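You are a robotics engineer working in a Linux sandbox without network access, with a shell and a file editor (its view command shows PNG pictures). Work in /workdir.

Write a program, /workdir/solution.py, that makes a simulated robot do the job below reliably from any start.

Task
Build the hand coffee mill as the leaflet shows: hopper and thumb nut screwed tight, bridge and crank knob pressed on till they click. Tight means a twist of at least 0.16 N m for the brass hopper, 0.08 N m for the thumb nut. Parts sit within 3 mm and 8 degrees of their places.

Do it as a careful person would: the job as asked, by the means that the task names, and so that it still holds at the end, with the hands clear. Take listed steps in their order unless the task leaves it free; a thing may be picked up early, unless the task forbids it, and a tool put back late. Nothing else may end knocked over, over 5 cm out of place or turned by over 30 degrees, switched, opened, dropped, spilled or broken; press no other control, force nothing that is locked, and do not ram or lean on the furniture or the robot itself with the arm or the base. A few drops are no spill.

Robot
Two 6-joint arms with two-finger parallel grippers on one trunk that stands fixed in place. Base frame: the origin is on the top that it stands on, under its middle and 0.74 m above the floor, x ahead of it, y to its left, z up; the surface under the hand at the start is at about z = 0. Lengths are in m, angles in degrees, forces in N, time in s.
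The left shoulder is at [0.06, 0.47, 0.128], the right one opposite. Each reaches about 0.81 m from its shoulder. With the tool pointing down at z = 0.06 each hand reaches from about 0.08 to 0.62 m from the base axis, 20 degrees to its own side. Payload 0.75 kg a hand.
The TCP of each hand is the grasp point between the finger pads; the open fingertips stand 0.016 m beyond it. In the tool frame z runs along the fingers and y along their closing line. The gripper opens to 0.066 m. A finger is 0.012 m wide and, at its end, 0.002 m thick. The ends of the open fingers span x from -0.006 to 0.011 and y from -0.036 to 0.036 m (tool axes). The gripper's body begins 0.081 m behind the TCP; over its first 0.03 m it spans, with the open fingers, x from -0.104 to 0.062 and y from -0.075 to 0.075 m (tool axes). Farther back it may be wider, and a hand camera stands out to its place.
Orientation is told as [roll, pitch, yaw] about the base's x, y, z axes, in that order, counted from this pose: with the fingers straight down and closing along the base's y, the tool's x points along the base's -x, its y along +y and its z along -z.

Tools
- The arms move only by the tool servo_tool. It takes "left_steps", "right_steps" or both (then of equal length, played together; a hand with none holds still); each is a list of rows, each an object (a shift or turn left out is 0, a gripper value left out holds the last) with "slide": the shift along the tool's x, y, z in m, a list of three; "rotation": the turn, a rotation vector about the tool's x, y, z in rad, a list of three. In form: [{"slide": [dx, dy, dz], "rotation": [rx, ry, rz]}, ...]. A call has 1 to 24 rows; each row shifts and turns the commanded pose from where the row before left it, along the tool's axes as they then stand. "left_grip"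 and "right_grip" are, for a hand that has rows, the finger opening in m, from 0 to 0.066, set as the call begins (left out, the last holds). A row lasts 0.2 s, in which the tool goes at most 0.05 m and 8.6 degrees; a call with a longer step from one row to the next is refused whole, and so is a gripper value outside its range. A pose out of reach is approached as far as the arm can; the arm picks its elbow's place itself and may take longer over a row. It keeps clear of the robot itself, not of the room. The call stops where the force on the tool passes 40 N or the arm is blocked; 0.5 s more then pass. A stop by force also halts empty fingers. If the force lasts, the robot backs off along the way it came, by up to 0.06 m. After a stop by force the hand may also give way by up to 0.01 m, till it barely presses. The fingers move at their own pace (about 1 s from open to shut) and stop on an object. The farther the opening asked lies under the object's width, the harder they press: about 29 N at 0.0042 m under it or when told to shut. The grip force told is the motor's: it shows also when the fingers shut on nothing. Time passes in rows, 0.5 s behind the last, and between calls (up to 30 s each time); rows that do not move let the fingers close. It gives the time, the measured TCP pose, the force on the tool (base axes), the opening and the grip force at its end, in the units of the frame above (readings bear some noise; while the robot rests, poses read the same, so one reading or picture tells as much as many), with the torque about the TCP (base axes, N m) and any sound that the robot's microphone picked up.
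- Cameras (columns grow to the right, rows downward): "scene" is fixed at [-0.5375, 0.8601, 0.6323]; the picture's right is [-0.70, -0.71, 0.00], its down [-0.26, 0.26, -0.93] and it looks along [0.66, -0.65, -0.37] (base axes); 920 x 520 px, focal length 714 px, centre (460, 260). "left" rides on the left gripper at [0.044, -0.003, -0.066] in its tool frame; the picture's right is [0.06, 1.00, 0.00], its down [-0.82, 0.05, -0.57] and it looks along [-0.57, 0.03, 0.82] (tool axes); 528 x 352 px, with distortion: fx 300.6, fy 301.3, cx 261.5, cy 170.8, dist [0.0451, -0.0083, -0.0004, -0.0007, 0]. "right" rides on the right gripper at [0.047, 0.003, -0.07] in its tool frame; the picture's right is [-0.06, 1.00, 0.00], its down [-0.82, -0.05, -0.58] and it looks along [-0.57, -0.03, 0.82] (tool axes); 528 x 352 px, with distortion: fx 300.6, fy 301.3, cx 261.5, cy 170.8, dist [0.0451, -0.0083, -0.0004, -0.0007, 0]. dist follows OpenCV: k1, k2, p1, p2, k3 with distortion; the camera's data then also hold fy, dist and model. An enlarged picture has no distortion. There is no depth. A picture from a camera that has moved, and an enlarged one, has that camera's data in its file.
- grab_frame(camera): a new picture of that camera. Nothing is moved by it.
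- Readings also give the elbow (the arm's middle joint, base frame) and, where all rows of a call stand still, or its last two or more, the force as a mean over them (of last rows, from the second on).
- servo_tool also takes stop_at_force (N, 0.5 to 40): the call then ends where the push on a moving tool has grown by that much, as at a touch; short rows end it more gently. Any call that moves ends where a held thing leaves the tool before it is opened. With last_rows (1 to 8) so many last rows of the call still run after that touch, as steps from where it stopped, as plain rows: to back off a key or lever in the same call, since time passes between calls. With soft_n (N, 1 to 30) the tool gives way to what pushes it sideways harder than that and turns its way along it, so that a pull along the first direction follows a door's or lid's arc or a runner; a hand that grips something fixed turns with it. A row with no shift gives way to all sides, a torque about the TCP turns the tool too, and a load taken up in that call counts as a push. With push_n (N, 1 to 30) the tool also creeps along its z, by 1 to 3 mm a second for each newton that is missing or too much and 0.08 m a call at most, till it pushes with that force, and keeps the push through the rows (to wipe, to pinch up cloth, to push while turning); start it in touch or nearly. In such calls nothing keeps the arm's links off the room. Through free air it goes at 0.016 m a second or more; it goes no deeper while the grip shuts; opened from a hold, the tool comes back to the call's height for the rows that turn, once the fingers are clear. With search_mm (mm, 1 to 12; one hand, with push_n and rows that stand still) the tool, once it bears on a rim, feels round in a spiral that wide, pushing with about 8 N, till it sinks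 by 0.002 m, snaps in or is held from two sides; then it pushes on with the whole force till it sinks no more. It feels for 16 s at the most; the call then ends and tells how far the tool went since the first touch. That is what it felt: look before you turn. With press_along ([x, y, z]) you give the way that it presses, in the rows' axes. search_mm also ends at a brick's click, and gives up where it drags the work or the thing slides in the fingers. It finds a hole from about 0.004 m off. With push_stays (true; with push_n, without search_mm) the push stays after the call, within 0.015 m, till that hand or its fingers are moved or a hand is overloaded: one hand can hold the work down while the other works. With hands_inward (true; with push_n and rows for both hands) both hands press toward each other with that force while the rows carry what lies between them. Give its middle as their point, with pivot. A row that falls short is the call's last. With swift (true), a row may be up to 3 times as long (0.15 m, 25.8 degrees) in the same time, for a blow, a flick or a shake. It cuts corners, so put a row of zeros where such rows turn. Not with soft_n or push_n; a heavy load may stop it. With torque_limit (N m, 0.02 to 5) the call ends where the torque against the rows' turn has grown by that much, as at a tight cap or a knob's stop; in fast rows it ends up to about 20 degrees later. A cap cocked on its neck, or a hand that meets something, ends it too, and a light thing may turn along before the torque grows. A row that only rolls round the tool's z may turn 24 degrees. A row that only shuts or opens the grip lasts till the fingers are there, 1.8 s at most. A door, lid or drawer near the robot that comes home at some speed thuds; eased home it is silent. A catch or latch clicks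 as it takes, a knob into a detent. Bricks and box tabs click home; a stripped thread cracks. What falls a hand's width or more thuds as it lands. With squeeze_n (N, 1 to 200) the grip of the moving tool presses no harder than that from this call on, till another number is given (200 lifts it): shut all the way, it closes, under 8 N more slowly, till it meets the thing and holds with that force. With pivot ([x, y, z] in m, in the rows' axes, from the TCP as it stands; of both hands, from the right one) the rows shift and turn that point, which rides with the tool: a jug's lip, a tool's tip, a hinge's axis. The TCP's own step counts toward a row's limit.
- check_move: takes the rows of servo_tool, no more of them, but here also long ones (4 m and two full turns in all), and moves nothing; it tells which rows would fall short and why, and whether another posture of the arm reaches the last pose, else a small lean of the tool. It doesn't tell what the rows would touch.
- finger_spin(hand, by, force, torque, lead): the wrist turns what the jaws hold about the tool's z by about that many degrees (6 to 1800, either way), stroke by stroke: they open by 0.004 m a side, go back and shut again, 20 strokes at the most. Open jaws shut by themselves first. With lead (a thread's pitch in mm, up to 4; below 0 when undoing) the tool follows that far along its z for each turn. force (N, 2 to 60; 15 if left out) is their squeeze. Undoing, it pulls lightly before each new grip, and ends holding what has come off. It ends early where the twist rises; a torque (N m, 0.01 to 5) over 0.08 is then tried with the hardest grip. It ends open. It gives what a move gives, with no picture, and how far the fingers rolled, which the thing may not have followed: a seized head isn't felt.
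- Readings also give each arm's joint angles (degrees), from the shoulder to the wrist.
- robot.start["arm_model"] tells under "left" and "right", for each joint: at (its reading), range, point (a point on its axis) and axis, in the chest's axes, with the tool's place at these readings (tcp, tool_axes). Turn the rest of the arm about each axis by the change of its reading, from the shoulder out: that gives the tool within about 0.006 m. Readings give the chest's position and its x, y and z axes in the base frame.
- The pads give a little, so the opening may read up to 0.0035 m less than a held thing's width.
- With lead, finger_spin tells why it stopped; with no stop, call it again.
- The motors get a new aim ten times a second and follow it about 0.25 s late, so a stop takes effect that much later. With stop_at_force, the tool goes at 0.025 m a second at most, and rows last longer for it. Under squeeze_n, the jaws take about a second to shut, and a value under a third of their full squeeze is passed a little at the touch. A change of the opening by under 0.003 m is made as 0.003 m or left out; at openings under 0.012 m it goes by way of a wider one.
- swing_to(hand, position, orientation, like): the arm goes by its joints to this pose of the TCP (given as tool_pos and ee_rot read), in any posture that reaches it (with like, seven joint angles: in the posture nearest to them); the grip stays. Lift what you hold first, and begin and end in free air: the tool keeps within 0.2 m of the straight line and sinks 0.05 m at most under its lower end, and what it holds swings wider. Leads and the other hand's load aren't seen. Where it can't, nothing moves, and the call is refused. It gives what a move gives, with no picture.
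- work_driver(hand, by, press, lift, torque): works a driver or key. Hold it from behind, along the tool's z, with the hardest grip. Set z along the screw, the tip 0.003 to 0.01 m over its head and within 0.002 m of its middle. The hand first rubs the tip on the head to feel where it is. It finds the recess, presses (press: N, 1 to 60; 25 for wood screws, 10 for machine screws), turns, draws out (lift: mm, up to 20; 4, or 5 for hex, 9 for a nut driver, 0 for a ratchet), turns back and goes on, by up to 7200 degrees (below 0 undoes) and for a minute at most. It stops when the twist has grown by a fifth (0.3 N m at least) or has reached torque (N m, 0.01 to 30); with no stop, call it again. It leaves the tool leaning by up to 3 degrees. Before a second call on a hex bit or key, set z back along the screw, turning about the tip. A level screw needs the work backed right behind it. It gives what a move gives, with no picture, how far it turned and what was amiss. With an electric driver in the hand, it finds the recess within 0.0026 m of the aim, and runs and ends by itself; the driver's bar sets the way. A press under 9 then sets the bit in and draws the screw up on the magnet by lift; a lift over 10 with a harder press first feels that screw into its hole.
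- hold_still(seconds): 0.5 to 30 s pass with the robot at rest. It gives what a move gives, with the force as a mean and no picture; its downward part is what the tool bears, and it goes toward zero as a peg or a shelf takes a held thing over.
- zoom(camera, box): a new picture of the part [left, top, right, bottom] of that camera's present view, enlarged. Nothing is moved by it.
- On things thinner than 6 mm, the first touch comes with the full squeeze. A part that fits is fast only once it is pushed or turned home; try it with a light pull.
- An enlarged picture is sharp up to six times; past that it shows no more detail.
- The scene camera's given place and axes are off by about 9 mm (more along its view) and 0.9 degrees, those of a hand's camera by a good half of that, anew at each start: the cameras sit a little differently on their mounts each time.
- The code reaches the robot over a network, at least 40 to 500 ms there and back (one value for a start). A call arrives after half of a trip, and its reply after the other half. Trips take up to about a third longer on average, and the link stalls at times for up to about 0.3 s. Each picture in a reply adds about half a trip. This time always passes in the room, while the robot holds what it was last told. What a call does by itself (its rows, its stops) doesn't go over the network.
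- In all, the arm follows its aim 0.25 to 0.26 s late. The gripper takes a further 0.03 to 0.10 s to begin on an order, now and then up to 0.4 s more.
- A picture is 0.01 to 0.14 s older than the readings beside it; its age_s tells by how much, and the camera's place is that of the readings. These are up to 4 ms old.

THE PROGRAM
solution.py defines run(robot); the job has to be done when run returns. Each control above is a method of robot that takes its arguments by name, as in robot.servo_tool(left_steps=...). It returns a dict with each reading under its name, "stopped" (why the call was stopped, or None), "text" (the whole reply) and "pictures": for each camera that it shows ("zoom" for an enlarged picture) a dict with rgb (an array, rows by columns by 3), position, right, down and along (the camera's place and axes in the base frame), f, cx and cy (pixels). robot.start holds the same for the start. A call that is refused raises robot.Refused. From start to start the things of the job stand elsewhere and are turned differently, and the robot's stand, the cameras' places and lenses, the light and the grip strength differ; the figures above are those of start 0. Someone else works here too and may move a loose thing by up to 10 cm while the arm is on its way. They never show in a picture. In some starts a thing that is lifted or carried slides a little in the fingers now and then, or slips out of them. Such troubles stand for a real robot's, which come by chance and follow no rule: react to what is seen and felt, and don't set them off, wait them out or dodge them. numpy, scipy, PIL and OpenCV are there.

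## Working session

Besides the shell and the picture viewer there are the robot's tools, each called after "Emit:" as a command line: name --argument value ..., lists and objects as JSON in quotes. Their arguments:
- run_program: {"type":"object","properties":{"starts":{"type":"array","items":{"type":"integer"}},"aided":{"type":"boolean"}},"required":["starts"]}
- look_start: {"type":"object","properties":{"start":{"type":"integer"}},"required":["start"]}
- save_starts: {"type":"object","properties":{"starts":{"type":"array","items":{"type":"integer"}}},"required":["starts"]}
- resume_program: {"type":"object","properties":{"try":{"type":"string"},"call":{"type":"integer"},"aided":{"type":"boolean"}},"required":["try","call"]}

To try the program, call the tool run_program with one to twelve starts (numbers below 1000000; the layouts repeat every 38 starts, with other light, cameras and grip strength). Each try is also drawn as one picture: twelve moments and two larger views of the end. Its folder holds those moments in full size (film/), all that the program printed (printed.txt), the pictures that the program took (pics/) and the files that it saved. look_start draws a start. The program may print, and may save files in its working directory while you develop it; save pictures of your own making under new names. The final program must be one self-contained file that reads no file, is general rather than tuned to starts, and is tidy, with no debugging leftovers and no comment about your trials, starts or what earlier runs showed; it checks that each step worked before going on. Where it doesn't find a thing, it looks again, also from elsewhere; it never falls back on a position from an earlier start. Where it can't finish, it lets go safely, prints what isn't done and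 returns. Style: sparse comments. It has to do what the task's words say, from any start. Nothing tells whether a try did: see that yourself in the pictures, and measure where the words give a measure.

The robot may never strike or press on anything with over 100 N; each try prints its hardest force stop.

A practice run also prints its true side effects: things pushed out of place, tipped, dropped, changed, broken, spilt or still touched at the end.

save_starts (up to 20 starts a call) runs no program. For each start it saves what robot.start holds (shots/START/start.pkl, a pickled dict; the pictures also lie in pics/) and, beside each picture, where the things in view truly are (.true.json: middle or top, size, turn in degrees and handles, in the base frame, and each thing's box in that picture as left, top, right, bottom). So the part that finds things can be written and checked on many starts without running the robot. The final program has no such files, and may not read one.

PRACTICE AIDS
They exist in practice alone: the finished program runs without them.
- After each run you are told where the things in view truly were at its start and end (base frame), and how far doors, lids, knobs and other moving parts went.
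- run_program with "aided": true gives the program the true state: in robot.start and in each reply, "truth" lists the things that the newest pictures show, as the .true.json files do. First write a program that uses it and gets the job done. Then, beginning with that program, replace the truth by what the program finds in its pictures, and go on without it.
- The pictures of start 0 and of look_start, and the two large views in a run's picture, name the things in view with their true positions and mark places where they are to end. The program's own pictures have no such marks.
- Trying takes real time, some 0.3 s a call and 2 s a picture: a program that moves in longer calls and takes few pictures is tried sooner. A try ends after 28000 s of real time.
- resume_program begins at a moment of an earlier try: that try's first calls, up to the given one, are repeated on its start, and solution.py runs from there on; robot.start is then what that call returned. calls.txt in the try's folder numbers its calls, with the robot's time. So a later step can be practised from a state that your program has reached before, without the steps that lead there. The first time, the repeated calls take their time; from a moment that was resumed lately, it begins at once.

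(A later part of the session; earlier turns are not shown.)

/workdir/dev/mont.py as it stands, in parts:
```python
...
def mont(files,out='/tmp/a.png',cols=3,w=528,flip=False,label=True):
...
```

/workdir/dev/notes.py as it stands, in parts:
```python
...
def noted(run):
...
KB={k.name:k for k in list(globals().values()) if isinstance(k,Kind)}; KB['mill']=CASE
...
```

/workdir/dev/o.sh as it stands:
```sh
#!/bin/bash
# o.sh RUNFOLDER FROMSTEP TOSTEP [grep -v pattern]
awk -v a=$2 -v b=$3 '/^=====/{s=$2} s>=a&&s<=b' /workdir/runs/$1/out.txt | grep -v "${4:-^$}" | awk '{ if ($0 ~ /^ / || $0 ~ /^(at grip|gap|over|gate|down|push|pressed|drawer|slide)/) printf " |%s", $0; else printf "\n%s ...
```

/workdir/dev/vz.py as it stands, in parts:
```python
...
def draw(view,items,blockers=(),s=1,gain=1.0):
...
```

Emit:
run_program --starts '[38,39,43,44,45,47,54,58,62,65,70,72]' --aided true

```text
start 38: the program ran to its end; ended at 2982 s after 1353 calls; force stops 0; side effects: none; picture: runs/044_start38/film.png
truly, at the start (base frame, m): mill case middle [0.451, -0.039, 0.045], turned 0.0 degrees; grounds drawer middle [0.138, 0.158, 0.02], turned 17.0 degrees; ball bearing middle [0.251, 0.319, 0.013], turned -165.0 degrees; spindle middle [0.445, 0.345, 0.074], turned -90.0 degrees; cone burr middle [0.337, 0.302, 0.019], turned -173.0 degrees; ring burr middle [0.513, 0.279, 0.019], turned 57.0 degrees; hopper lid middle [0.302, -0.317, 0.015], turned 101.0 degrees; spacer middle [0.116, -0.31, 0.004], turned -56.0 degrees; crank middle [0.362, -0.243, 0.024], turned 168.0 degrees; brass hopper middle [0.462, 0.177, 0.04], turned -147.0 degrees; bearing bridge middle [0.146, -0.218, 0.007], turned -60.0 degrees; thumb nut middle [0.456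, -0.146, 0.012], turned 2.0 degrees; crank knob middle [0.458, -0.212, 0.025], turned -98.0 degrees; burr board middle [0.36, 0.26, 0.017], turned -90.0 degrees; crank board middle [0.36, -0.29, 0.008], turned -90.0 degrees; mill leaflet middle [0.63, -0.275, 0.133], turned -90.0 degrees
truly, at the end (base frame, m): mill case middle [0.189, 0.003, 0.045], turned 87.0 degrees; cone burr middle [0.189, 0.003, 0.096], turned -43.0 degrees; ring burr middle [0.189, 0.003, 0.093], turned 3.0 degrees; hopper lid middle [0.189, 0.003, 0.156], turned 34.0 degrees; crank middle [0.194, 0.041, 0.181], turned 82.0 degrees; brass hopper middle [0.189, 0.003, 0.111], turned -176.0 degrees; bearing bridge middle [0.189, 0.003, 0.143], turned 7.0 degrees; thumb nut middle [0.189, 0.002, 0.186], turned -75.0 degrees; crank knob middle [0.2, 0.081, 0.191], turned 137.0 degrees; crank board middle [0.36, -0.29, 0.008], turned -90.0 degrees; burr board middle [0.36, 0.26, 0.017], turned -90.0 degrees; mill leaflet middle [0.63, -0.275, 0.133], turned -90.0 degrees
Trouble: the crank knob is held askew.
Trouble: the crank knob is not on its pin.
Trouble: the crank knob is not to be found.
Trouble: the crank knob is not to be found.
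Trouble: the crank knob is not to be found.
Trouble: the crank knob is not to be found.
Not done from the crank knob

start 39: the program ran to its end; ended at 2019 s after 961 calls; force stops 0; side effects: none; picture: runs/044_start39/film.png
truly, at the start (base frame, m): mill case middle [0.367, -0.009, 0.045], turned 19.0 degrees; grounds drawer middle [0.227, 0.387, 0.029], turned -144.0 degrees; ball bearing middle [0.195, 0.183, 0.01], turned -125.0 degrees; ball bearing middle [0.206, 0.276, 0.01], turned -82.0 degrees; spindle middle [0.448, 0.348, 0.074], turned -98.0 degrees; cone burr middle [0.45, 0.137, 0.019], turned -33.0 degrees; ring burr middle [0.321, 0.191, 0.022], turned -98.0 degrees; hopper lid middle [0.189, -0.393, 0.015], turned 115.0 degrees; spacer middle [0.106, -0.17, 0.004], turned -67.0 degrees; crank middle [0.329, -0.312, 0.026], turned -90.0 degrees; brass hopper middle [0.348, 0.276, 0.04], turned -9.0 degrees; bearing bridge middle [0.248, -0.18, 0.016], turned 6.0 degrees; thumb nut middle [0.454, -0.381, 0.017], turned -169.0 degrees; crank knob middle [0.451, -0.253, 0.025], turned 90.0 degrees; crank board middle [0.322, -0.291, 0.008], turned -89.0 degrees; burr board middle [0.353, 0.275, 0.017], turned -98.0 degrees
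truly, at the end (base frame, m): mill case middle [0.199, 0.007, 0.045], turned 87.0 degrees; spindle middle [0.198, 0.007, 0.125], turned 142.0 degrees; cone burr middle [0.199, 0.007, 0.097], turned -137.0 degrees; ring burr middle [0.198, 0.007, 0.093], turned -134.0 degrees; hopper lid middle [0.199, 0.007, 0.156], turned -79.0 degrees; spacer middle [0.199, 0.007, 0.165], turned -58.0 degrees; crank middle [0.202, 0.046, 0.181], turned 85.0 degrees; brass hopper middle [0.199, 0.007, 0.111], turned -78.0 degrees; bearing bridge middle [0.199, 0.007, 0.143], turned 92.0 degrees; thumb nut middle [0.199, 0.008, 0.187], turned 95.0 degrees; crank knob middle [0.382, -0.348, 0.025], turned 63.0 degrees; burr board middle [0.353, 0.275, 0.017], turned -98.0 degrees; crank board middle [0.322, -0.291, 0.008], turned -89.0 degrees; mill leaflet middle [0.58, -0.275, 0.133], turned -90.0 degrees
Trouble: a pose is out of reach of the right arm.
Trouble: a pose is out of reach of the right arm.
Trouble: a pose is out of reach of the right arm.
Trouble: a pose is out of reach of the right arm.
Trouble: the crank knob is held askew.
Trouble: a pose is out of reach of the right arm.
Trouble: the crank knob is held askew.
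Not done from the crank knob

start 43: the program ran to its end; ended at 3416 s after 1605 calls; force stops 0; side effects: none; picture: runs/044_start43/film.png
truly, at the start (base frame, m): mill case middle [0.315, 0.017, 0.045], turned -172.0 degrees; grounds drawer middle [0.234, 0.354, 0.029], turned -12.0 degrees; ball bearing middle [0.191, 0.25, 0.004], turned 157.0 degrees; ball bearing middle [0.268, 0.125, 0.01], turned 17.0 degrees; spindle middle [0.445, 0.345, 0.074], turned -90.0 degrees; cone burr middle [0.332, 0.343, 0.019], turned -173.0 degrees; ring burr middle [0.481, 0.268, 0.022], turned -146.0 degrees; hopper lid middle [0.229, -0.394, 0.014], turned 110.0 degrees; spacer middle [0.264, -0.206, 0.013], turned -164.0 degrees; crank middle [0.388, -0.408, 0.022], turned 70.0 degrees; brass hopper middle [0.512, 0.377, 0.036], turned -8.0 degrees; bearing bridge middle [0.154, -0.23, 0.007], turned 69.0 degrees; thumb nut middle [0.414, -0.288, 0.017], turned -129.0 degrees; crank knob middle [0.466, -0.449, 0.014], turned -6.0 degrees; crank board middle [0.373, -0.287, 0.008], turned -91.0 degrees; burr board middle [0.36, 0.26, 0.017], turned -90.0 degrees
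truly, at the end (base frame, m): mill case middle [0.191, 0.003, 0.045], turned 96.0 degrees; grounds drawer middle [0.207, 0.005, 0.034], turned 96.0 degrees; spindle middle [0.191, 0.003, 0.124], turned -156.0 degrees; cone burr middle [0.191, 0.003, 0.096], turned 135.0 degrees; hopper lid middle [0.191, 0.003, 0.156], turned 76.0 degrees; crank middle [0.194, 0.043, 0.181], turned 85.0 degrees; brass hopper middle [0.191, 0.003, 0.111], turned -91.0 degrees; thumb nut middle [0.191, 0.004, 0.186], turned -98.0 degrees; crank knob middle [0.198, 0.083, 0.191], turned -128.0 degrees; burr board middle [0.36, 0.26, 0.017], turned -90.0 degrees; crank board middle [0.373, -0.287, 0.008], turned -91.0 degrees; mill leaflet middle [0.631, -0.243, 0.133], turned -90.0 degrees
Trouble: the crank knob is not on its pin.
Trouble: the crank knob is not to be found.
Trouble: the right arm has no place to look from.
Trouble: the crank knob is not to be found.
Trouble: the right arm has no place to look from.
Trouble: the right arm has no place to look from.
Not done from the crank knob

start 44: the program ran to its end; ended at 2990 s after 1328 calls; force stops 0; side effects: none; picture: runs/044_start44/film.png
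truly, at the start (base frame, m): mill case middle [0.384, -0.001, 0.045], turned -82.0 degrees; grounds drawer middle [0.217, 0.331, 0.028], turned 28.0 degrees; ball bearing middle [0.274, 0.177, 0.013], turned 150.0 degrees; ball bearing middle [0.141, 0.121, 0.004], turned -152.0 degrees; spindle middle [0.45, 0.34, 0.074], turned -91.0 degrees; cone burr middle [0.512, 0.174, 0.016], turned -109.0 degrees; ring burr middle [0.337, 0.374, 0.022], turned -159.0 degrees; hopper lid middle [0.209, -0.302, 0.012], turned 39.0 degrees; spacer middle [0.299, -0.268, 0.013], turned 93.0 degrees; crank middle [0.408, -0.272, 0.027], turned 143.0 degrees; brass hopper middle [0.337, 0.264, 0.04], turned -171.0 degrees; bearing bridge middle [0.284, -0.191, 0.016], turned -77.0 degrees; thumb nut middle [0.517, -0.247, 0.012], turned 89.0 degrees; crank knob middle [0.333, -0.376, 0.025], turned 89.0 degrees; crank board middle [0.36, -0.29, 0.008], turned -90.0 degrees; burr board middle [0.364, 0.256, 0.017], turned -91.0 degrees
truly, at the end (base frame, m): mill case middle [0.194, 0.0, 0.045], turned 92.0 degrees; spindle middle [0.194, 0.0, 0.124], turned -165.0 degrees; cone burr middle [0.194, 0.0, 0.096], turned -109.0 degrees; ring burr middle [0.195, 0.0, 0.093], turned 132.0 degrees; hopper lid middle [0.194, 0.001, 0.156], turned 93.0 degrees; spacer middle [0.299, -0.268, 0.013], turned 93.0 degrees; crank middle [0.408, -0.272, 0.027], turned 143.0 degrees; brass hopper middle [0.194, 0.0, 0.111], turned 170.0 degrees; bearing bridge middle [0.194, 0.0, 0.143], turned 14.0 degrees; thumb nut middle [0.517, -0.247, 0.012], turned 89.0 degrees; crank knob middle [0.333, -0.376, 0.025], turned 89.0 degrees; crank board middle [0.36, -0.29, 0.008], turned -90.0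 degrees; burr board middle [0.364, 0.256, 0.017], turned -91.0 degrees; mill leaflet middle [0.63, -0.278, 0.133], turned -90.0 degrees
truly, parts that move: tasting box lid flap turns from 90 (shut) to 0 (open) degrees: 0 at the start, 0 to 0 on the way, 0 at the end
Trouble: the right arm stopped in row 12 (right hand): the held thing left the tool.
Trouble: the left arm stopped in row 7 (left hand): the held thing left the tool.
Trouble: the left arm stopped in row 11 (left hand): the held thing left the tool.
Trouble: the right arm stopped in row 4 (right hand): the held thing left the tool.
Trouble: the lid is not to be found.
Trouble: the lid is not to be found.
Trouble: the lid is not to be found.
Trouble: the lid is not to be found.
Trouble: the lid is not to be found.
Not done from the lid

start 45: the program ran to its end; ended at 2643 s after 1187 calls; force stops 0; side effects: none; picture: runs/044_start45/film.png
truly, at the start (base frame, m): mill case middle [0.416, -0.017, 0.045], turned 96.0 degrees; grounds drawer middle [0.213, 0.367, 0.028], turned 161.0 degrees; ball bearing middle [0.133, 0.129, 0.004], turned 12.0 degrees; ball bearing middle [0.175, 0.146, 0.004], turned 98.0 degrees; spindle middle [0.445, 0.345, 0.074], turned -90.0 degrees; cone burr middle [0.32, 0.132, 0.019], turned 44.0 degrees; ring burr middle [0.451, 0.164, 0.022], turned -170.0 degrees; hopper lid middle [0.122, -0.221, 0.006], turned -88.0 degrees; spacer middle [0.245, -0.394, 0.013], turned -112.0 degrees; crank middle [0.401, -0.234, 0.026], turned 74.0 degrees; brass hopper middle [0.51, 0.396, 0.036], turned 59.0 degrees; bearing bridge middle [0.298, -0.276, 0.016], turned 140.0 degrees; thumb nut middle [0.387, -0.332, 0.017], turned 18.0 degrees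; crank knob middle [0.321, -0.424, 0.025], turned -140.0 degrees; crank board middle [0.366, -0.296, 0.008], turned -89.0 degrees; burr board middle [0.36, 0.26, 0.017], turned -90.0 degrees
truly, at the end (base frame, m): mill case middle [0.194, 0.001, 0.045], turned 88.0 degrees; grounds drawer middle [0.21, 0.001, 0.034], turned 88.0 degrees; spindle middle [0.194, 0.001, 0.124], turned 88.0 degrees; cone burr middle [0.194, 0.001, 0.096], turned -107.0 degrees; ring burr middle [0.194, 0.0, 0.093], turned 156.0 degrees; hopper lid middle [0.194, 0.001, 0.156], turned -176.0 degrees; spacer middle [0.194, 0.001, 0.165], turned -104.0 degrees; crank middle [0.196, 0.04, 0.181], turned 88.0 degrees; brass hopper middle [0.194, 0.001, 0.111], turned -28.0 degrees; bearing bridge middle [0.194, 0.001, 0.143], turned -120.0 degrees; thumb nut middle [0.194, 0.001, 0.186], turned -55.0 degrees; crank knob middle [0.197, 0.08, 0.191], turned -32.0 degrees; crank board middle [0.366, -0.296, 0.008], turned -89.0 degrees; burr board middle [0.36, 0.26, 0.017], turned -90.0 degrees; mill leaflet middle [0.63, -0.275, 0.133], turned -90.0 degrees
Trouble: the drawer does not go into its opening.
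Trouble: the crank knob is not on its pin.
Trouble: the crank knob is held askew.
The mill is built. 1187 4461

start 47: the program ran to its end; ended at 2874 s after 1368 calls; force stops 0; side effects: none; picture: runs/044_start47/film.png
truly, at the start (base frame, m): mill case middle [0.331, -0.003, 0.045], turned -42.0 degrees; grounds drawer middle [0.231, 0.337, 0.029], turned 10.0 degrees; ball bearing middle [0.298, 0.245, 0.013], turned 38.0 degrees; ball bearing middle [0.153, 0.28, 0.004], turned -60.0 degrees; spindle middle [0.445, 0.345, 0.074], turned -90.0 degrees; cone burr middle [0.431, 0.14, 0.019], turned -87.0 degrees; ring burr middle [0.39, 0.368, 0.022], turned 33.0 degrees; hopper lid middle [0.227, -0.301, 0.015], turned 18.0 degrees; spacer middle [0.21, -0.374, 0.004], turned 92.0 degrees; crank middle [0.33, -0.368, 0.022], turned 118.0 degrees; brass hopper middle [0.489, 0.262, 0.04], turned 172.0 degrees; bearing bridge middle [0.249, -0.163, 0.016], turned -55.0 degrees; thumb nut middle [0.404, -0.212, 0.017], turned 28.0 degrees; crank knob middle [0.412, -0.136, 0.014], turned -172.0 degrees; burr board middle [0.36, 0.26, 0.017], turned -90.0 degrees; crank board middle [0.36, -0.29, 0.008], turned -90.0 degrees
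truly, at the end (base frame, m): mill case middle [0.2, 0.001, 0.045], turned 93.0 degrees; spindle middle [0.199, 0.001, 0.124], turned 146.0 degrees; cone burr middle [0.199, 0.001, 0.096], turned 157.0 degrees; ring burr middle [0.2, 0.001, 0.093], turned -15.0 degrees; hopper lid middle [0.2, 0.001, 0.156], turned -13.0 degrees; crank middle [0.199, 0.041, 0.181], turned 90.0 degrees; brass hopper middle [0.2, 0.001, 0.111], turned 126.0 degrees; bearing bridge middle [0.2, 0.001, 0.143], turned 26.0 degrees; thumb nut middle [0.199, 0.002, 0.186], turned -8.0 degrees; crank knob middle [0.2, 0.08, 0.191], turned 45.0 degrees; crank board middle [0.36, -0.29, 0.008], turned -90.0 degrees; burr board middle [0.36, 0.26, 0.017], turned -90.0 degrees; mill leaflet middle [0.63, -0.275, 0.133], turned -90.0 degrees
truly, parts that move: tasting box lid flap turns from 90 (shut) to 0 (open) degrees: 0 at the start, 0 to 0 on the way, 0 at the end
Trouble: the crank knob is not on its pin.
Trouble: a pose is out of reach of the right arm.
Trouble: the crank knob is not on its pin.
Trouble: the crank knob is not to be found.
Trouble: the crank knob is not to be found.
Trouble: the crank knob is not to be found.
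Not done from the crank knob

start 54: the program ran to its end; ended at 1667 s after 756 calls; force stops 0; side effects: none; picture: runs/044_start54/film.png
truly, at the start (base frame, m): mill case middle [0.413, 0.001, 0.045], turned -80.0 degrees; grounds drawer middle [0.271, 0.392, 0.029], turned -170.0 degrees; ball bearing middle [0.252, 0.217, 0.013], turned 99.0 degrees; ball bearing middle [0.247, 0.119, 0.004], turned 93.0 degrees; spindle middle [0.439, 0.381, 0.074], turned -85.0 degrees; cone burr middle [0.506, 0.349, 0.016], turned 93.0 degrees; ring burr middle [0.36, 0.345, 0.022], turned -177.0 degrees; hopper lid middle [0.22, -0.345, 0.015], turned 14.0 degrees; spacer middle [0.291, -0.235, 0.013], turned -28.0 degrees; crank middle [0.324, -0.215, 0.027], turned -30.0 degrees; brass hopper middle [0.498, 0.24, 0.04], turned 34.0 degrees; bearing bridge middle [0.211, -0.207, 0.014], turned -83.0 degrees; thumb nut middle [0.367, -0.396, 0.017], turned 140.0 degrees; crank knob middle [0.46, -0.245, 0.025], turned 67.0 degrees; burr board middle [0.362, 0.289, 0.017], turned -85.0 degrees; crank board middle [0.352, -0.321, 0.008], turned -93.0 degrees
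truly, at the end (base frame, m): mill case middle [0.197, 0.005, 0.045], turned 95.0 degrees; spindle middle [0.197, 0.006, 0.124], turned -155.0 degrees; ring burr middle [0.198, 0.005, 0.093], turned 143.0 degrees; hopper lid middle [0.197, 0.005, 0.156], turned 119.0 degrees; spacer middle [0.197, 0.006, 0.165], turned 9.0 degrees; crank middle [0.149, -0.183, 0.013], turned 81.0 degrees; brass hopper middle [0.197, 0.005, 0.111], turned -9.0 degrees; bearing bridge middle [0.197, 0.005, 0.143], turned -27.0 degrees; thumb nut middle [0.367, -0.396, 0.017], turned 140.0 degrees; crank knob middle [0.46, -0.245, 0.025], turned 67.0 degrees; crank board middle [0.352, -0.321, 0.008], turned -93.0 degrees; burr board middle [0.362, 0.289, 0.017], turned -85.0 degrees; mill leaflet middle [0.62, -0.303, 0.133], turned -89.0 degrees
Trouble: the crank is held askew.
Trouble: the crank is held askew.
Trouble: the crank is held askew.
Trouble: the crank is held askew.
Trouble: the crank is held askew.
Trouble: the crank is held askew.
Not done from the crank

start 58: the program ran to its end; ended at 3130 s after 1530 calls; force stops 0; side effects: none; picture: runs/044_start58/film.png
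truly, at the start (base frame, m): mill case middle [0.401, -0.013, 0.045], turned -140.0 degrees; grounds drawer middle [0.218, 0.147, 0.027], turned -41.0 degrees; ball bearing middle [0.133, 0.276, 0.004], turned -166.0 degrees; ball bearing middle [0.208, 0.4, 0.004], turned 99.0 degrees; spindle middle [0.467, 0.35, 0.074], turned -93.0 degrees; cone burr middle [0.432, 0.31, 0.019], turned 87.0 degrees; ring burr middle [0.506, 0.286, 0.022], turned -136.0 degrees; hopper lid middle [0.136, -0.21, 0.006], turned 13.0 degrees; spacer middle [0.306, -0.239, 0.013], turned -2.0 degrees; crank middle [0.392, -0.158, 0.008], turned -1.0 degrees; brass hopper middle [0.482, 0.187, 0.04], turned 40.0 degrees; bearing bridge middle [0.179, -0.334, 0.007], turned -164.0 degrees; thumb nut middle [0.448, -0.402, 0.017], turned 158.0 degrees; crank knob middle [0.453, -0.327, 0.025], turned 92.0 degrees; burr board middle [0.378, 0.269, 0.017], turned -93.0 degrees; crank board middle [0.365, -0.314, 0.008], turned -90.0 degrees
truly, at the end (base frame, m): mill case middle [0.193, 0.004, 0.045], turned 89.0 degrees; grounds drawer middle [0.209, 0.005, 0.034], turned 89.0 degrees; ring burr middle [0.193, 0.005, 0.093], turned 173.0 degrees; hopper lid middle [0.193, 0.004, 0.156], turned -174.0 degrees; crank middle [0.199, 0.044, 0.181], turned 81.0 degrees; brass hopper middle [0.193, 0.004, 0.111], turned -3.0 degrees; bearing bridge middle [0.193, 0.004, 0.143], turned 154.0 degrees; thumb nut middle [0.193, 0.005, 0.186], turned -114.0 degrees; crank knob middle [0.205, 0.083, 0.192], turned 92.0 degrees; crank board middle [0.365, -0.314, 0.008], turned -90.0 degrees; burr board middle [0.378, 0.269, 0.017], turned -92.0 degrees; mill leaflet middle [0.63, -0.275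, 0.133], turned -90.0 degrees
Trouble: the crank knob is not on its pin.
Trouble: the crank knob is held askew.
Trouble: the crank knob is not on its pin.
Trouble: the crank knob is not to be found.
Trouble: the crank knob is not to be found.
Trouble: the left arm fell short.
Not done from the crank knob

start 62: the program ran to its end; ended at 2321 s after 1107 calls; force stops 0; side effects: none; picture: runs/044_start62/film.png
truly, at the start (base frame, m): mill case middle [0.423, 0.015, 0.045], turned -49.0 degrees; grounds drawer middle [0.291, 0.302, 0.029], turned -94.0 degrees; ball bearing middle [0.28, 0.151, 0.013], turned -64.0 degrees; ball bearing middle [0.147, 0.12, 0.004], turned 65.0 degrees; spindle middle [0.445, 0.345, 0.074], turned -90.0 degrees; cone burr middle [0.531, 0.263, 0.01], turned 38.0 degrees; ring burr middle [0.364, 0.397, 0.02], turned -42.0 degrees; hopper lid middle [0.092, -0.319, 0.006], turned 112.0 degrees; spacer middle [0.174, -0.332, 0.004], turned -14.0 degrees; crank middle [0.313, -0.164, 0.022], turned -8.0 degrees; brass hopper middle [0.413, 0.266, 0.04], turned 2.0 degrees; bearing bridge middle [0.146, -0.157, 0.007], turned -30.0 degrees; crank knob middle [0.391, -0.319, 0.025], turned 24.0 degrees; burr board middle [0.36, 0.26, 0.017], turned -90.0 degrees; crank board middle [0.36, -0.29, 0.008], turned -90.0 degrees; mill leaflet middle [0.63, -0.275, 0.133], turned -90.0 degrees
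truly, at the end (base frame, m): mill case middle [0.192, 0.003, 0.045], turned 96.0 degrees; grounds drawer middle [0.208, 0.005, 0.034], turned 95.0 degrees; ball bearing middle [0.192, 0.003, 0.151], turned -121.0 degrees; spindle middle [0.192, 0.004, 0.124], turned 150.0 degrees; cone burr middle [0.192, 0.003, 0.096], turned -66.0 degrees; ring burr middle [0.192, 0.003, 0.093], turned -135.0 degrees; hopper lid middle [0.192, 0.004, 0.156], turned 23.0 degrees; spacer middle [0.192, 0.004, 0.166], turned -1.0 degrees; crank middle [0.188, 0.043, 0.181], turned 95.0 degrees; brass hopper middle [0.192, 0.003, 0.111], turned -56.0 degrees; bearing bridge middle [0.192, 0.003, 0.143], turned 35.0 degrees; thumb nut middle [0.192, 0.004, 0.186], turned -111.0 degrees; crank knob middle [0.185, 0.083, 0.19], turned -61.0 degrees; crank board middle [0.36, -0.29, 0.008], turned -90.0 degrees; burr board middle [0.36, 0.26, 0.017], turned -90.0 degrees; mill leaflet middle [0.63, -0.275, 0.133], turned -90.0 degrees
Trouble: the left arm stopped in row 20 (left hand): the held thing left the tool.
The mill is built. 1107 4165

start 65: the program ran to its end; ended at 2585 s after 1142 calls; force stops 0; side effects: none; picture: runs/044_start65/film.png
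truly, at the start (base frame, m): mill case middle [0.338, 0.008, 0.045], turned 158.0 degrees; grounds drawer middle [0.262, 0.258, 0.029], turned 37.0 degrees; ball bearing middle [0.179, 0.159, 0.004], turned -118.0 degrees; ball bearing middle [0.284, 0.168, 0.013], turned -105.0 degrees; spindle middle [0.46, 0.376, 0.074], turned -91.0 degrees; cone burr middle [0.325, 0.387, 0.019], turned 163.0 degrees; ring burr middle [0.456, 0.187, 0.022], turned 60.0 degrees; hopper lid middle [0.134, -0.292, 0.006], turned 17.0 degrees; spacer middle [0.212, -0.434, 0.009], turned -47.0 degrees; crank middle [0.4, -0.389, 0.022], turned 85.0 degrees; brass hopper middle [0.422, 0.313, 0.04], turned -6.0 degrees; bearing bridge middle [0.245, -0.156, 0.014], turned 89.0 degrees; thumb nut middle [0.326, -0.36, 0.017], turned -128.0 degrees; crank knob middle [0.324, -0.229, 0.025], turned 128.0 degrees; crank board middle [0.361, -0.301, 0.008], turned -92.0 degrees; burr board middle [0.374, 0.292, 0.017], turned -91.0 degrees
truly, at the end (base frame, m): mill case middle [0.19, 0.002, 0.045], turned 89.0 degrees; grounds drawer middle [0.207, 0.002, 0.034], turned 89.0 degrees; ring burr middle [0.19, 0.002, 0.093], turned 9.0 degrees; hopper lid middle [0.19, 0.002, 0.156], turned 76.0 degrees; spacer middle [0.19, 0.002, 0.165], turned -167.0 degrees; crank middle [0.189, 0.041, 0.181], turned 91.0 degrees; brass hopper middle [0.19, 0.002, 0.111], turned -70.0 degrees; bearing bridge middle [0.19, 0.002, 0.143], turned 147.0 degrees; thumb nut middle [0.19, 0.003, 0.186], turned -88.0 degrees; crank knob middle [0.189, 0.081, 0.19], turned -110.0 degrees; crank board middle [0.361, -0.301, 0.008], turned -92.0 degrees; burr board middle [0.374, 0.292, 0.017], turned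 -91.0 degrees; mill leaflet middle [0.625, -0.28, 0.133], turned -90.0 degrees
Trouble: the left arm stopped in row 5 (left hand): the held thing left the tool.
Trouble: the crank knob is not on its pin.
Trouble: the crank knob is held askew.
The mill is built. 1142 3939

start 70: the program ran to its end; ended at 2159 s after 1064 calls; force stops 0; side effects: none; picture: runs/044_start70/film.png
truly, at the start (base frame, m): mill case middle [0.352, -0.016, 0.045], turned 164.0 degrees; grounds drawer middle [0.1, 0.228, 0.02], turned 174.0 degrees; ball bearing middle [0.23, 0.173, 0.013], turned 29.0 degrees; ball bearing middle [0.221, 0.126, 0.013], turned 96.0 degrees; spindle middle [0.401, 0.323, 0.074], turned -90.0 degrees; cone burr middle [0.441, 0.327, 0.019], turned 3.0 degrees; ring burr middle [0.263, 0.295, 0.022], turned -172.0 degrees; hopper lid middle [0.053, -0.257, 0.006], turned -35.0 degrees; spacer middle [0.236, -0.375, 0.013], turned -52.0 degrees; crank middle [0.404, -0.263, 0.022], turned -21.0 degrees; brass hopper middle [0.357, 0.132, 0.04], turned 173.0 degrees; bearing bridge middle [0.234, -0.262, 0.016], turned -64.0 degrees; thumb nut middle [0.257, -0.168, 0.017], turned 132.0 degrees; crank knob middle [0.375, -0.138, 0.014], turned -2.0 degrees; burr board middle [0.315, 0.238, 0.017], turned -90.0 degrees; crank board middle [0.31, -0.29, 0.008], turned -90.0 degrees
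truly, at the end (base frame, m): mill case middle [0.202, 0.001, 0.045], turned 90.0 degrees; spindle middle [0.202, 0.002, 0.124], turned 141.0 degrees; ring burr middle [0.202, 0.001, 0.093], turned 158.0 degrees; hopper lid middle [0.201, 0.002, 0.156], turned -12.0 degrees; spacer middle [0.201, 0.002, 0.165], turned -35.0 degrees; crank middle [0.203, 0.041, 0.181], turned 88.0 degrees; brass hopper middle [0.202, 0.001, 0.111], turned 130.0 degrees; bearing bridge middle [0.202, 0.001, 0.143], turned -115.0 degrees; thumb nut middle [0.201, 0.002, 0.186], turned 71.0 degrees; crank knob middle [0.204, 0.081, 0.19], turned 85.0 degrees; crank board middle [0.31, -0.29, 0.008], turned -90.0 degrees; burr board middle [0.315, 0.238, 0.017], turned -90.0 degrees; mill leaflet middle [0.58, -0.275, 0.133], turned -90.0 degrees
Trouble: a pose is out of reach of the right arm.
Trouble: the crank knob is not on its pin.
The mill is built. 1064 3694

start 72: the program ran to its end; ended at 3069 s after 1576 calls; force stops 0; side effects: mill knob is still touched; picture: runs/044_start72/film.png
truly, at the start (base frame, m): mill case middle [0.292, -0.041, 0.045], turned 58.0 degrees; grounds drawer middle [0.095, 0.116, 0.02], turned 25.0 degrees; ball bearing middle [0.012, 0.154, 0.004], turned -151.0 degrees; ball bearing middle [0.252, 0.129, 0.013], turned 39.0 degrees; spindle middle [0.406, 0.319, 0.074], turned -90.0 degrees; cone burr middle [0.37, 0.184, 0.019], turned -100.0 degrees; ring burr middle [0.358, 0.12, 0.022], turned 3.0 degrees; hopper lid middle [0.214, -0.203, 0.015], turned 1.0 degrees; spacer middle [0.211, -0.279, 0.013], turned 23.0 degrees; crank middle [0.314, -0.378, 0.022], turned -97.0 degrees; brass hopper middle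 [0.435, 0.174, 0.04], turned 174.0 degrees; bearing bridge middle [0.112, -0.272, 0.007], turned -53.0 degrees; thumb nut middle [0.398, -0.438, 0.012], turned 13.0 degrees; crank knob middle [0.375, -0.168, 0.025], turned 102.0 degrees; burr board middle [0.321, 0.234, 0.017], turned -90.0 degrees; crank board middle [0.305, -0.297, 0.008], turned -85.0 degrees
truly, at the end (base frame, m): mill case middle [0.195, 0.005, 0.045], turned 93.0 degrees; ball bearing middle [0.195, 0.006, 0.151], turned 41.0 degrees; spindle middle [0.195, 0.005, 0.124], turned -140.0 degrees; cone burr middle [0.195, 0.005, 0.096], turned -130.0 degrees; ring burr middle [0.195, 0.005, 0.093], turned -23.0 degrees; hopper lid middle [0.153, 0.343, 0.01], turned 153.0 degrees; crank middle [0.184, 0.043, 0.18], turned 106.0 degrees; brass hopper middle [0.195, 0.005, 0.111], turned 129.0 degrees; bearing bridge middle [0.195, 0.005, 0.143], turned 11.0 degrees; thumb nut middle [0.195, 0.005, 0.186], turned 69.0 degrees; crank knob middle [0.376, 0.487, 0.209], turned 89.0 degrees; crank board middle [0.305, -0.297, 0.008], turned -85.0 degrees; mill leaflet middle [0.573, -0.31, 0.133], turned -89.0 degrees; burr board middle [0.321, 0.234, 0.017], turned -90.0 degrees
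truly, parts that move: tasting box lid flap turns from 90 (shut) to 0 (open) degrees: 0 at the start, 0 to 0 on the way, 0 at the end
Trouble: the right arm stopped in row 4 (right hand): the held thing left the tool.
Trouble: the crank does not go on.
Trouble: the crank does not go on.
Trouble: the crank does not go on.
Trouble: the right arm stopped in row 19 (right hand): the held thing left the tool.
Trouble: the crank knob is held askew.
Trouble: the crank knob is not on its pin.
Trouble: the left arm has no free way.
Trouble: the left arm has no free way.
Trouble: the right arm has no place to look from.
Trouble: the crank knob is not to be found.
Trouble: the left arm has no free way.
Trouble: the crank knob is not to be found.
Trouble: the left arm has no free way.
Not done from the crank knob
Trouble: the left arm has no free way.
Trouble: the left arm has no free way.
Trouble: the left arm has no free way.
Trouble: the left arm has no free way.
Trouble: the left arm has no free way.
Trouble: the left arm has no free way.
Trouble: the left arm has no free way.
Trouble: the left arm has no free way.
Trouble: the left arm has no free way.
Trouble: the left arm has no free way.
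Trouble: the left arm has no free way.
Trouble: the left arm has no free way.
```

```bash
cd /workdir
for r in 38 47; do W=650 dev/o.sh 044_start$r 15 15 "^try\|^examined\|^grip" | head -7; done; W=600 dev/o.sh 044_start39 15 15 "^try\|^examined" | head -9
```

```text
===== 15 the crank knob call 846 t 3485 | see#849 crank knob 0.86 | see#851 crank knob 0.57 35 [-0.6 0.7 3.4 0.0 0.0 0] |at grip [-0.07 0.55 -0.17] |gap 26.6 | held#859 crank knob 0.94 86 [-1.0 -0.7 -4.1 -0.1 0.3 0.0] | see#861 mill 0.79 249 [0.7 1.2 -1.6 0.1 0.1 0.4] | built#862 crank 0.70 78 [-0.1 7.0 0.2 -4.6 0.3 -5.0]
!! 862 Trouble: the crank knob is held askew. | see#872 crank knob 0.93 | see#874 crank knob 0.53 35 [-1.0 -0.8 3.8 0 0.0 0.0] |at grip [1.06 -0.48 -0.10] |gap 26.9 | held#882 crank knob 0.60 35 [-2.3 -1.1 2.2 -1.0 0.3 -0.3] | see#884 mill 0.80 233 [0.19 0.06 0.19 -0.01 0.02 0.01] | built#885 crank 0.69 79 [2.3 5.8 -0.1 -0.6 -0.9 0.5] | see#888 mill 0.58 244 [-1.3 -0.8 0.6 -0.3 0 -0.5] | held#889 crank knob 0.62 70 [0.1 0.2 2.4 4.3 -0.4 0.3] | built#890 crank 0.51 57 [-2.8 -4.2 0.2 0.7 0.6 -1.7] |over 0.195 [-2.6 2.3 6.3 0.7 -0.2 0.2] |gate 0.195 0 1.34 | see#900 mill 0.39 245 [-0.1 -3.0 -1.8 -0.2 -0.1 0.5] | held#901 crank knob 0.73 35 [0.8 
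!! 920 Trouble: the crank knob is not on its pin. | see#1002 crank knob 0.26 
!! 1048 Trouble: the crank knob is not to be found.
!! 1148 Trouble: the crank knob is not to be found.
!! 1249 Trouble: the crank knob is not to be found.

===== 15 the crank knob call 802 t 2725 | see#806 crank knob 0.77 | see#808 crank knob 0.72 | see#811 crank knob 0.96 79 [0.06 0.57 0.84 -0.18 -0.02 0.14] |at grip [-1.21 0.47 -0.87] |gap 26.2 | held#821 crank knob 0.70 71 [0.7 3.3 -4.9 13.6 1.3 3.0] | see#830 crank knob 0.89 | see#832 crank knob 0.38 35 [-0.5 0.2 5.0 0 0.0 0.0] |at grip [-0.18 0.19 -0.70] |gap 26.6 | held#838 crank knob 0.65 35 [0.0 0.2 3.5 -0.1 -1.7 -0.2] | see#840 mill 0.80 279 [1.3 -2.2 -1.0 -0.5 0.2 -1.9] | built#841 crank 0.77 70 [-0.7 5.7 0.3 2.6 -1.7 0.4] | see#844 mill 0.57 198 [0.1 1.7 0.2 0.2 0.1 0.4] | held#845 crank knob 0.91 35 [0.0 -2.0 -6.1 0.4 0.4 -0.1] | bui
!! 864 Trouble: the crank knob is not on its pin. | see#875 crank knob 0.77 | see#877 crank knob 0.73 | see#879 crank knob 0.80 94 [-0.29 0.19 -0.62 0.03 0.03 0.14] |at grip [-0.06 0.13 -0.38] |gap 27.0 | held#885 crank knob 0.90 82 [-0.38 0.47 0.23 0.20 0.14 -0.21] | see#897 crank knob 0.81 | see#899 crank knob 0.80 | see#901 crank knob 0.90 110 [-0.82 -0.17 0.02 0.07 -0.09 0.03] |at grip [-0.09 0.55 -0.07] |gap 27.0 | held#906 crank knob 0.82 88 [0.49 0.14 0.66 -0.00 0.00 0.00] | see#916 crank knob 0.71 | see#918 crank knob 0.78 | see#920 crank knob 0.91 80 [0.20 0.73 1.26 -0.10 0.02 -0.03] |at grip [-0.50 -0.12 -0.35] |gap 26.6 | held#928 
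!! 953 Trouble: a pose is out of reach of the right arm. | see#962 crank knob 0.88 | see#964 crank knob 0.92 94 [1.08 -0.70 0.99 -0.23 -0.25 -0.00] |at grip [-0.07 -0.21 -0.18] |gap 26.6 | held#972 crank knob 0.91 70 [-0.08 -0.39 0.56 -0.30 -0.08 0.10] | see#974 mill 0.81 264 [-0.2 -1.5 -0.8 0 -0.1 -0.2] | built#975 crank 0.77 59 [0.1 0.2 0.2 -3.3 -0.8 -1.4] | see#977 mill 0.00 [0.00 0.00 0.16 0.38 -0.10 0.00] | held#978 crank knob 0.93 70 [0.01 0.01 -0.08 -0.10 0.04 -0.01] | built#979 crank 0.70 49 [0.7 -3.1 0.1 0.0 1.0 0.3] |over 0.195 [-0.4 0.8 3.3 0.0 0.1 0.0] |gate 0.195 0 2.62 | see#989 mill 0.00 [0.00 0.00 0.16 0.38 -0.10 0.00] | held#
!! 1026 Trouble: the crank knob is not on its pin. | see#1084 crank knob 0.35 | see#1086 crank knob 0.33 
!! 1154 Trouble: the crank knob is not to be found. | see#1169 crank knob 0.26 | see#1224 crank knob 0.27 
!! 1264 Trouble: the crank knob is not to be found.

===== 15 the crank knob call 774 t 2838 | see#779 crank knob 0.67 
grip crank knob 31.4 (25.0 0.040 [39.8 34.1 74.7 -18.2 85.7 -46.5]) | see#781 crank knob 0.54 35 [0.8 -0.3 3.5 0 0.0 0.0] |at grip [-0.5 -1.7 -0.4] |gap 26.6 | held#789 crank knob 0.38 90 [0.9 4.3 2.7 22.0 -0.6 -0.2] | see#791 mill 0.74 143 [1.11 0.81 -1.22 -0.06 -0.16 0.00] | built#792 crank 0.60 74 [2.0 -3.6 0.0 5.8 -2.6 -0.7] | see#795 mill 0.64 220 [-1.15 0.69 0.38 0.29 0.06 0.13] | held#796 crank knob 0.75 35 [-2.3 4.4 3.9 16.7 16.9 -0.5] | built#797 crank 0.29 17 [4.1 -0.1 0 0.4 0.4 -5.9] |over 0.195 [-0.1 -0.3 4.4 0 0.0 0] |gate 0.195 0 3.6
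!! 804 Trouble: a pose is out of reach of the right arm.
!! 804 Trouble: a pose is out of reach of the right arm.
grip crank knob 24.2 (16.0 0.040 [19.7 16.0 101.9 2.2 75.8 4.6])
grip crank knob 24.0 (16.0 0.040 [84.8 16.0 103.9 0.8 73.9 0.1])
grip crank knob 24.1 (16.0 0.040 [76.1 10.0 112.8 -0.3 70.9 -3.1])
grip crank knob 25.0 (16.0 0.040 [67.7 19.2 98.9 8.4 74.0 25.3]) | see#815 crank knob 0.78 
```

```bash
cd /workdir/dev; python3 notes.py 044_start38 -n 849 851 859 862 882 885 889 890 901 -s 0.85 -c 3 -g 2.0
```

```text
9
```

View /tmp/a.png

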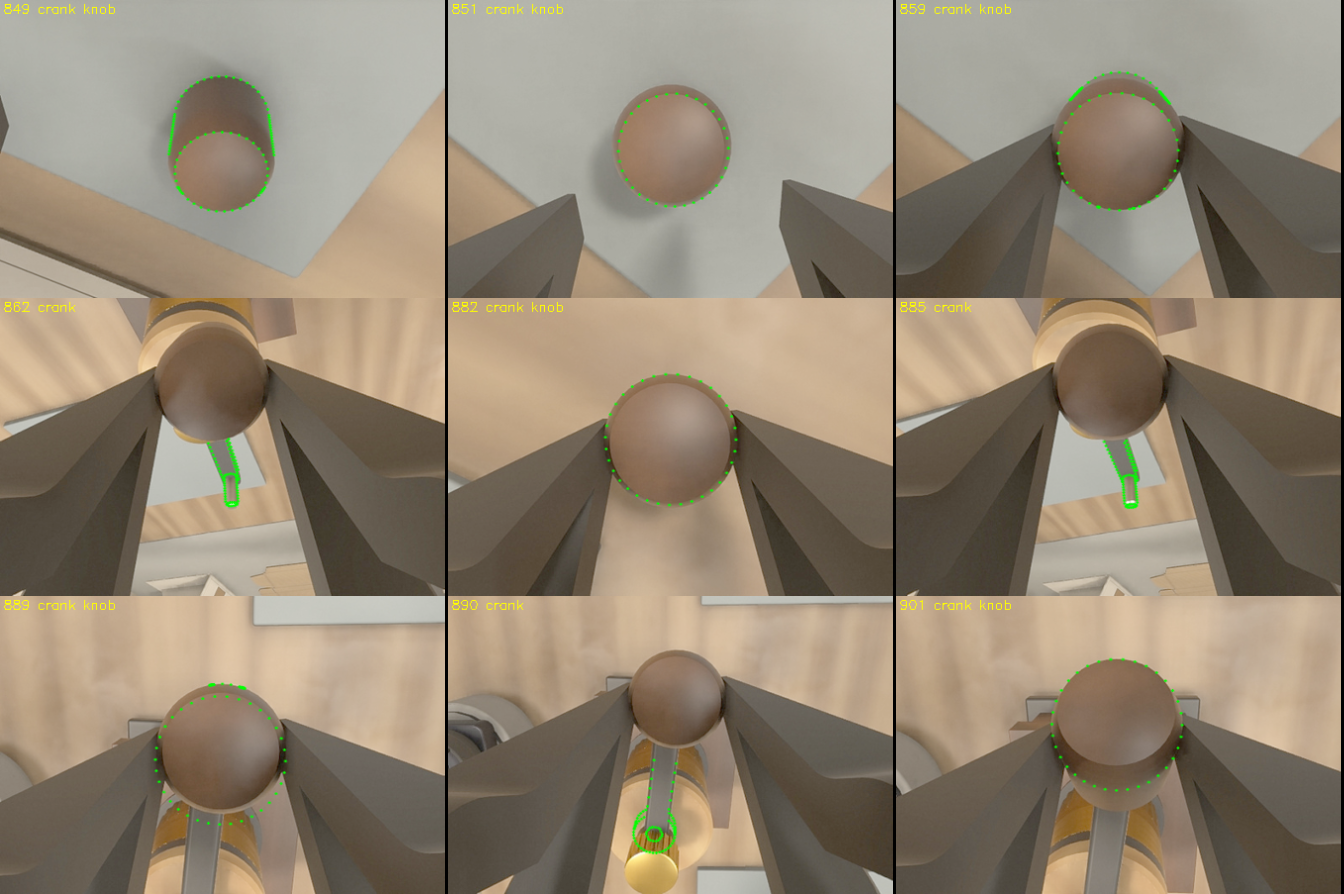

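```bash
cd /workdir; for r in 044_start{38,43,45,47,58,62,65,70} 042_start63; do echo $r $(grep -E "built#[0-9]+ crank knob|^pinch" runs/$r/out.txt | cut -c1-75 | tr '\n' '|'); done; cd dev; cat > multi.py <<'E'
from notes import *
import sys
ims=[]; s=float(sys.argv[1]); c=int(sys.argv[2])
for a in sys.argv[3:]:
    run,ns=a.split(':'); ns=[int(n) for n in ns.split(',')]
    for n,k,T,v in noted(run):
        if n in ns:
            im=draw(v,[(KB[k].shape,T)],s=s,gain=1.8); cv2.putText(im,f'{run[-2:]} {n} {k}',(3,13),0,0.45,(0,255,255),1); ims.append(im)
mont(ims,cols=c,w=int(528*s))
E
a=""; for r in 044_start{38,43,45,62,65} 042_start63; do a="$a $r:$(grep -E "built#[0-9]+ crank knob" ../runs/$r/out.txt | head -1 | sed 's/.*#\([0-9]*\).*/\1/')"; done; python3 multi.py 0.8 3 $a
```

```text
044_start38 built#920 crank knob 0.33 76 [0.1 1.7 -0.6 -0.9 1.1 -0.0]|
044_start43 built#1175 crank knob 0.220 77 [0.35 -0.64 -0.61 -1.00 0.78 -0.02]|
044_start45 built#1031 crank knob 0.170 75 [-0.17 -0.71 -0.03 -0.24 0.17 -0.00]| built#1175 crank knob 0.49 75 [0.77 0.16 -0.84 0.12 -0.66 0.01]|pinch 39.1 True|
044_start47 built#864 crank knob 0.150 75 [0.53 1.17 -0.11 -0.16 -0.49 0.06]| built#1026 crank knob 0.100 76 [0.42 0.14 -0.36 0.65 -0.99 0.11]|
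044_start58 built#1089 crank knob 0.160 75 [-0.26 -0.51 0.84 0.20 -0.00 0.00]| built#1214 crank knob 0.25 75 [-0.63 0.50 0.43 -0.02 0.63 -0.06]|
044_start62 built#1090 crank knob 0.50 72 [1.7 -16.1 0.1 0.2 -1.1 0.0]|pinch 36.3 True|
044_start65 built#980 crank knob 0.34 71 [3.9 -36.1 0.9 -0.5 -1.3 0.1]| built#1127 crank knob 0.90 76 [4.9 0.9 0.1 -1.7 -1.6 0.1]|pinch 39.0 True|
044_start70 built#971 crank knob 0.160 75 [4.3 0.2 2.4 0.2 -0.7 0.0]| built#1048 crank knob 0.88 75 [-0.7 -1.0 -0.5 -2.1 -1.6 0.1]|pinch 39.4 True|
042_start63 built#884 crank knob 0.40 72 [-4.2 -13.9 8.8 0.3 -1.2 0.1]|pinch 37.0 True|
```

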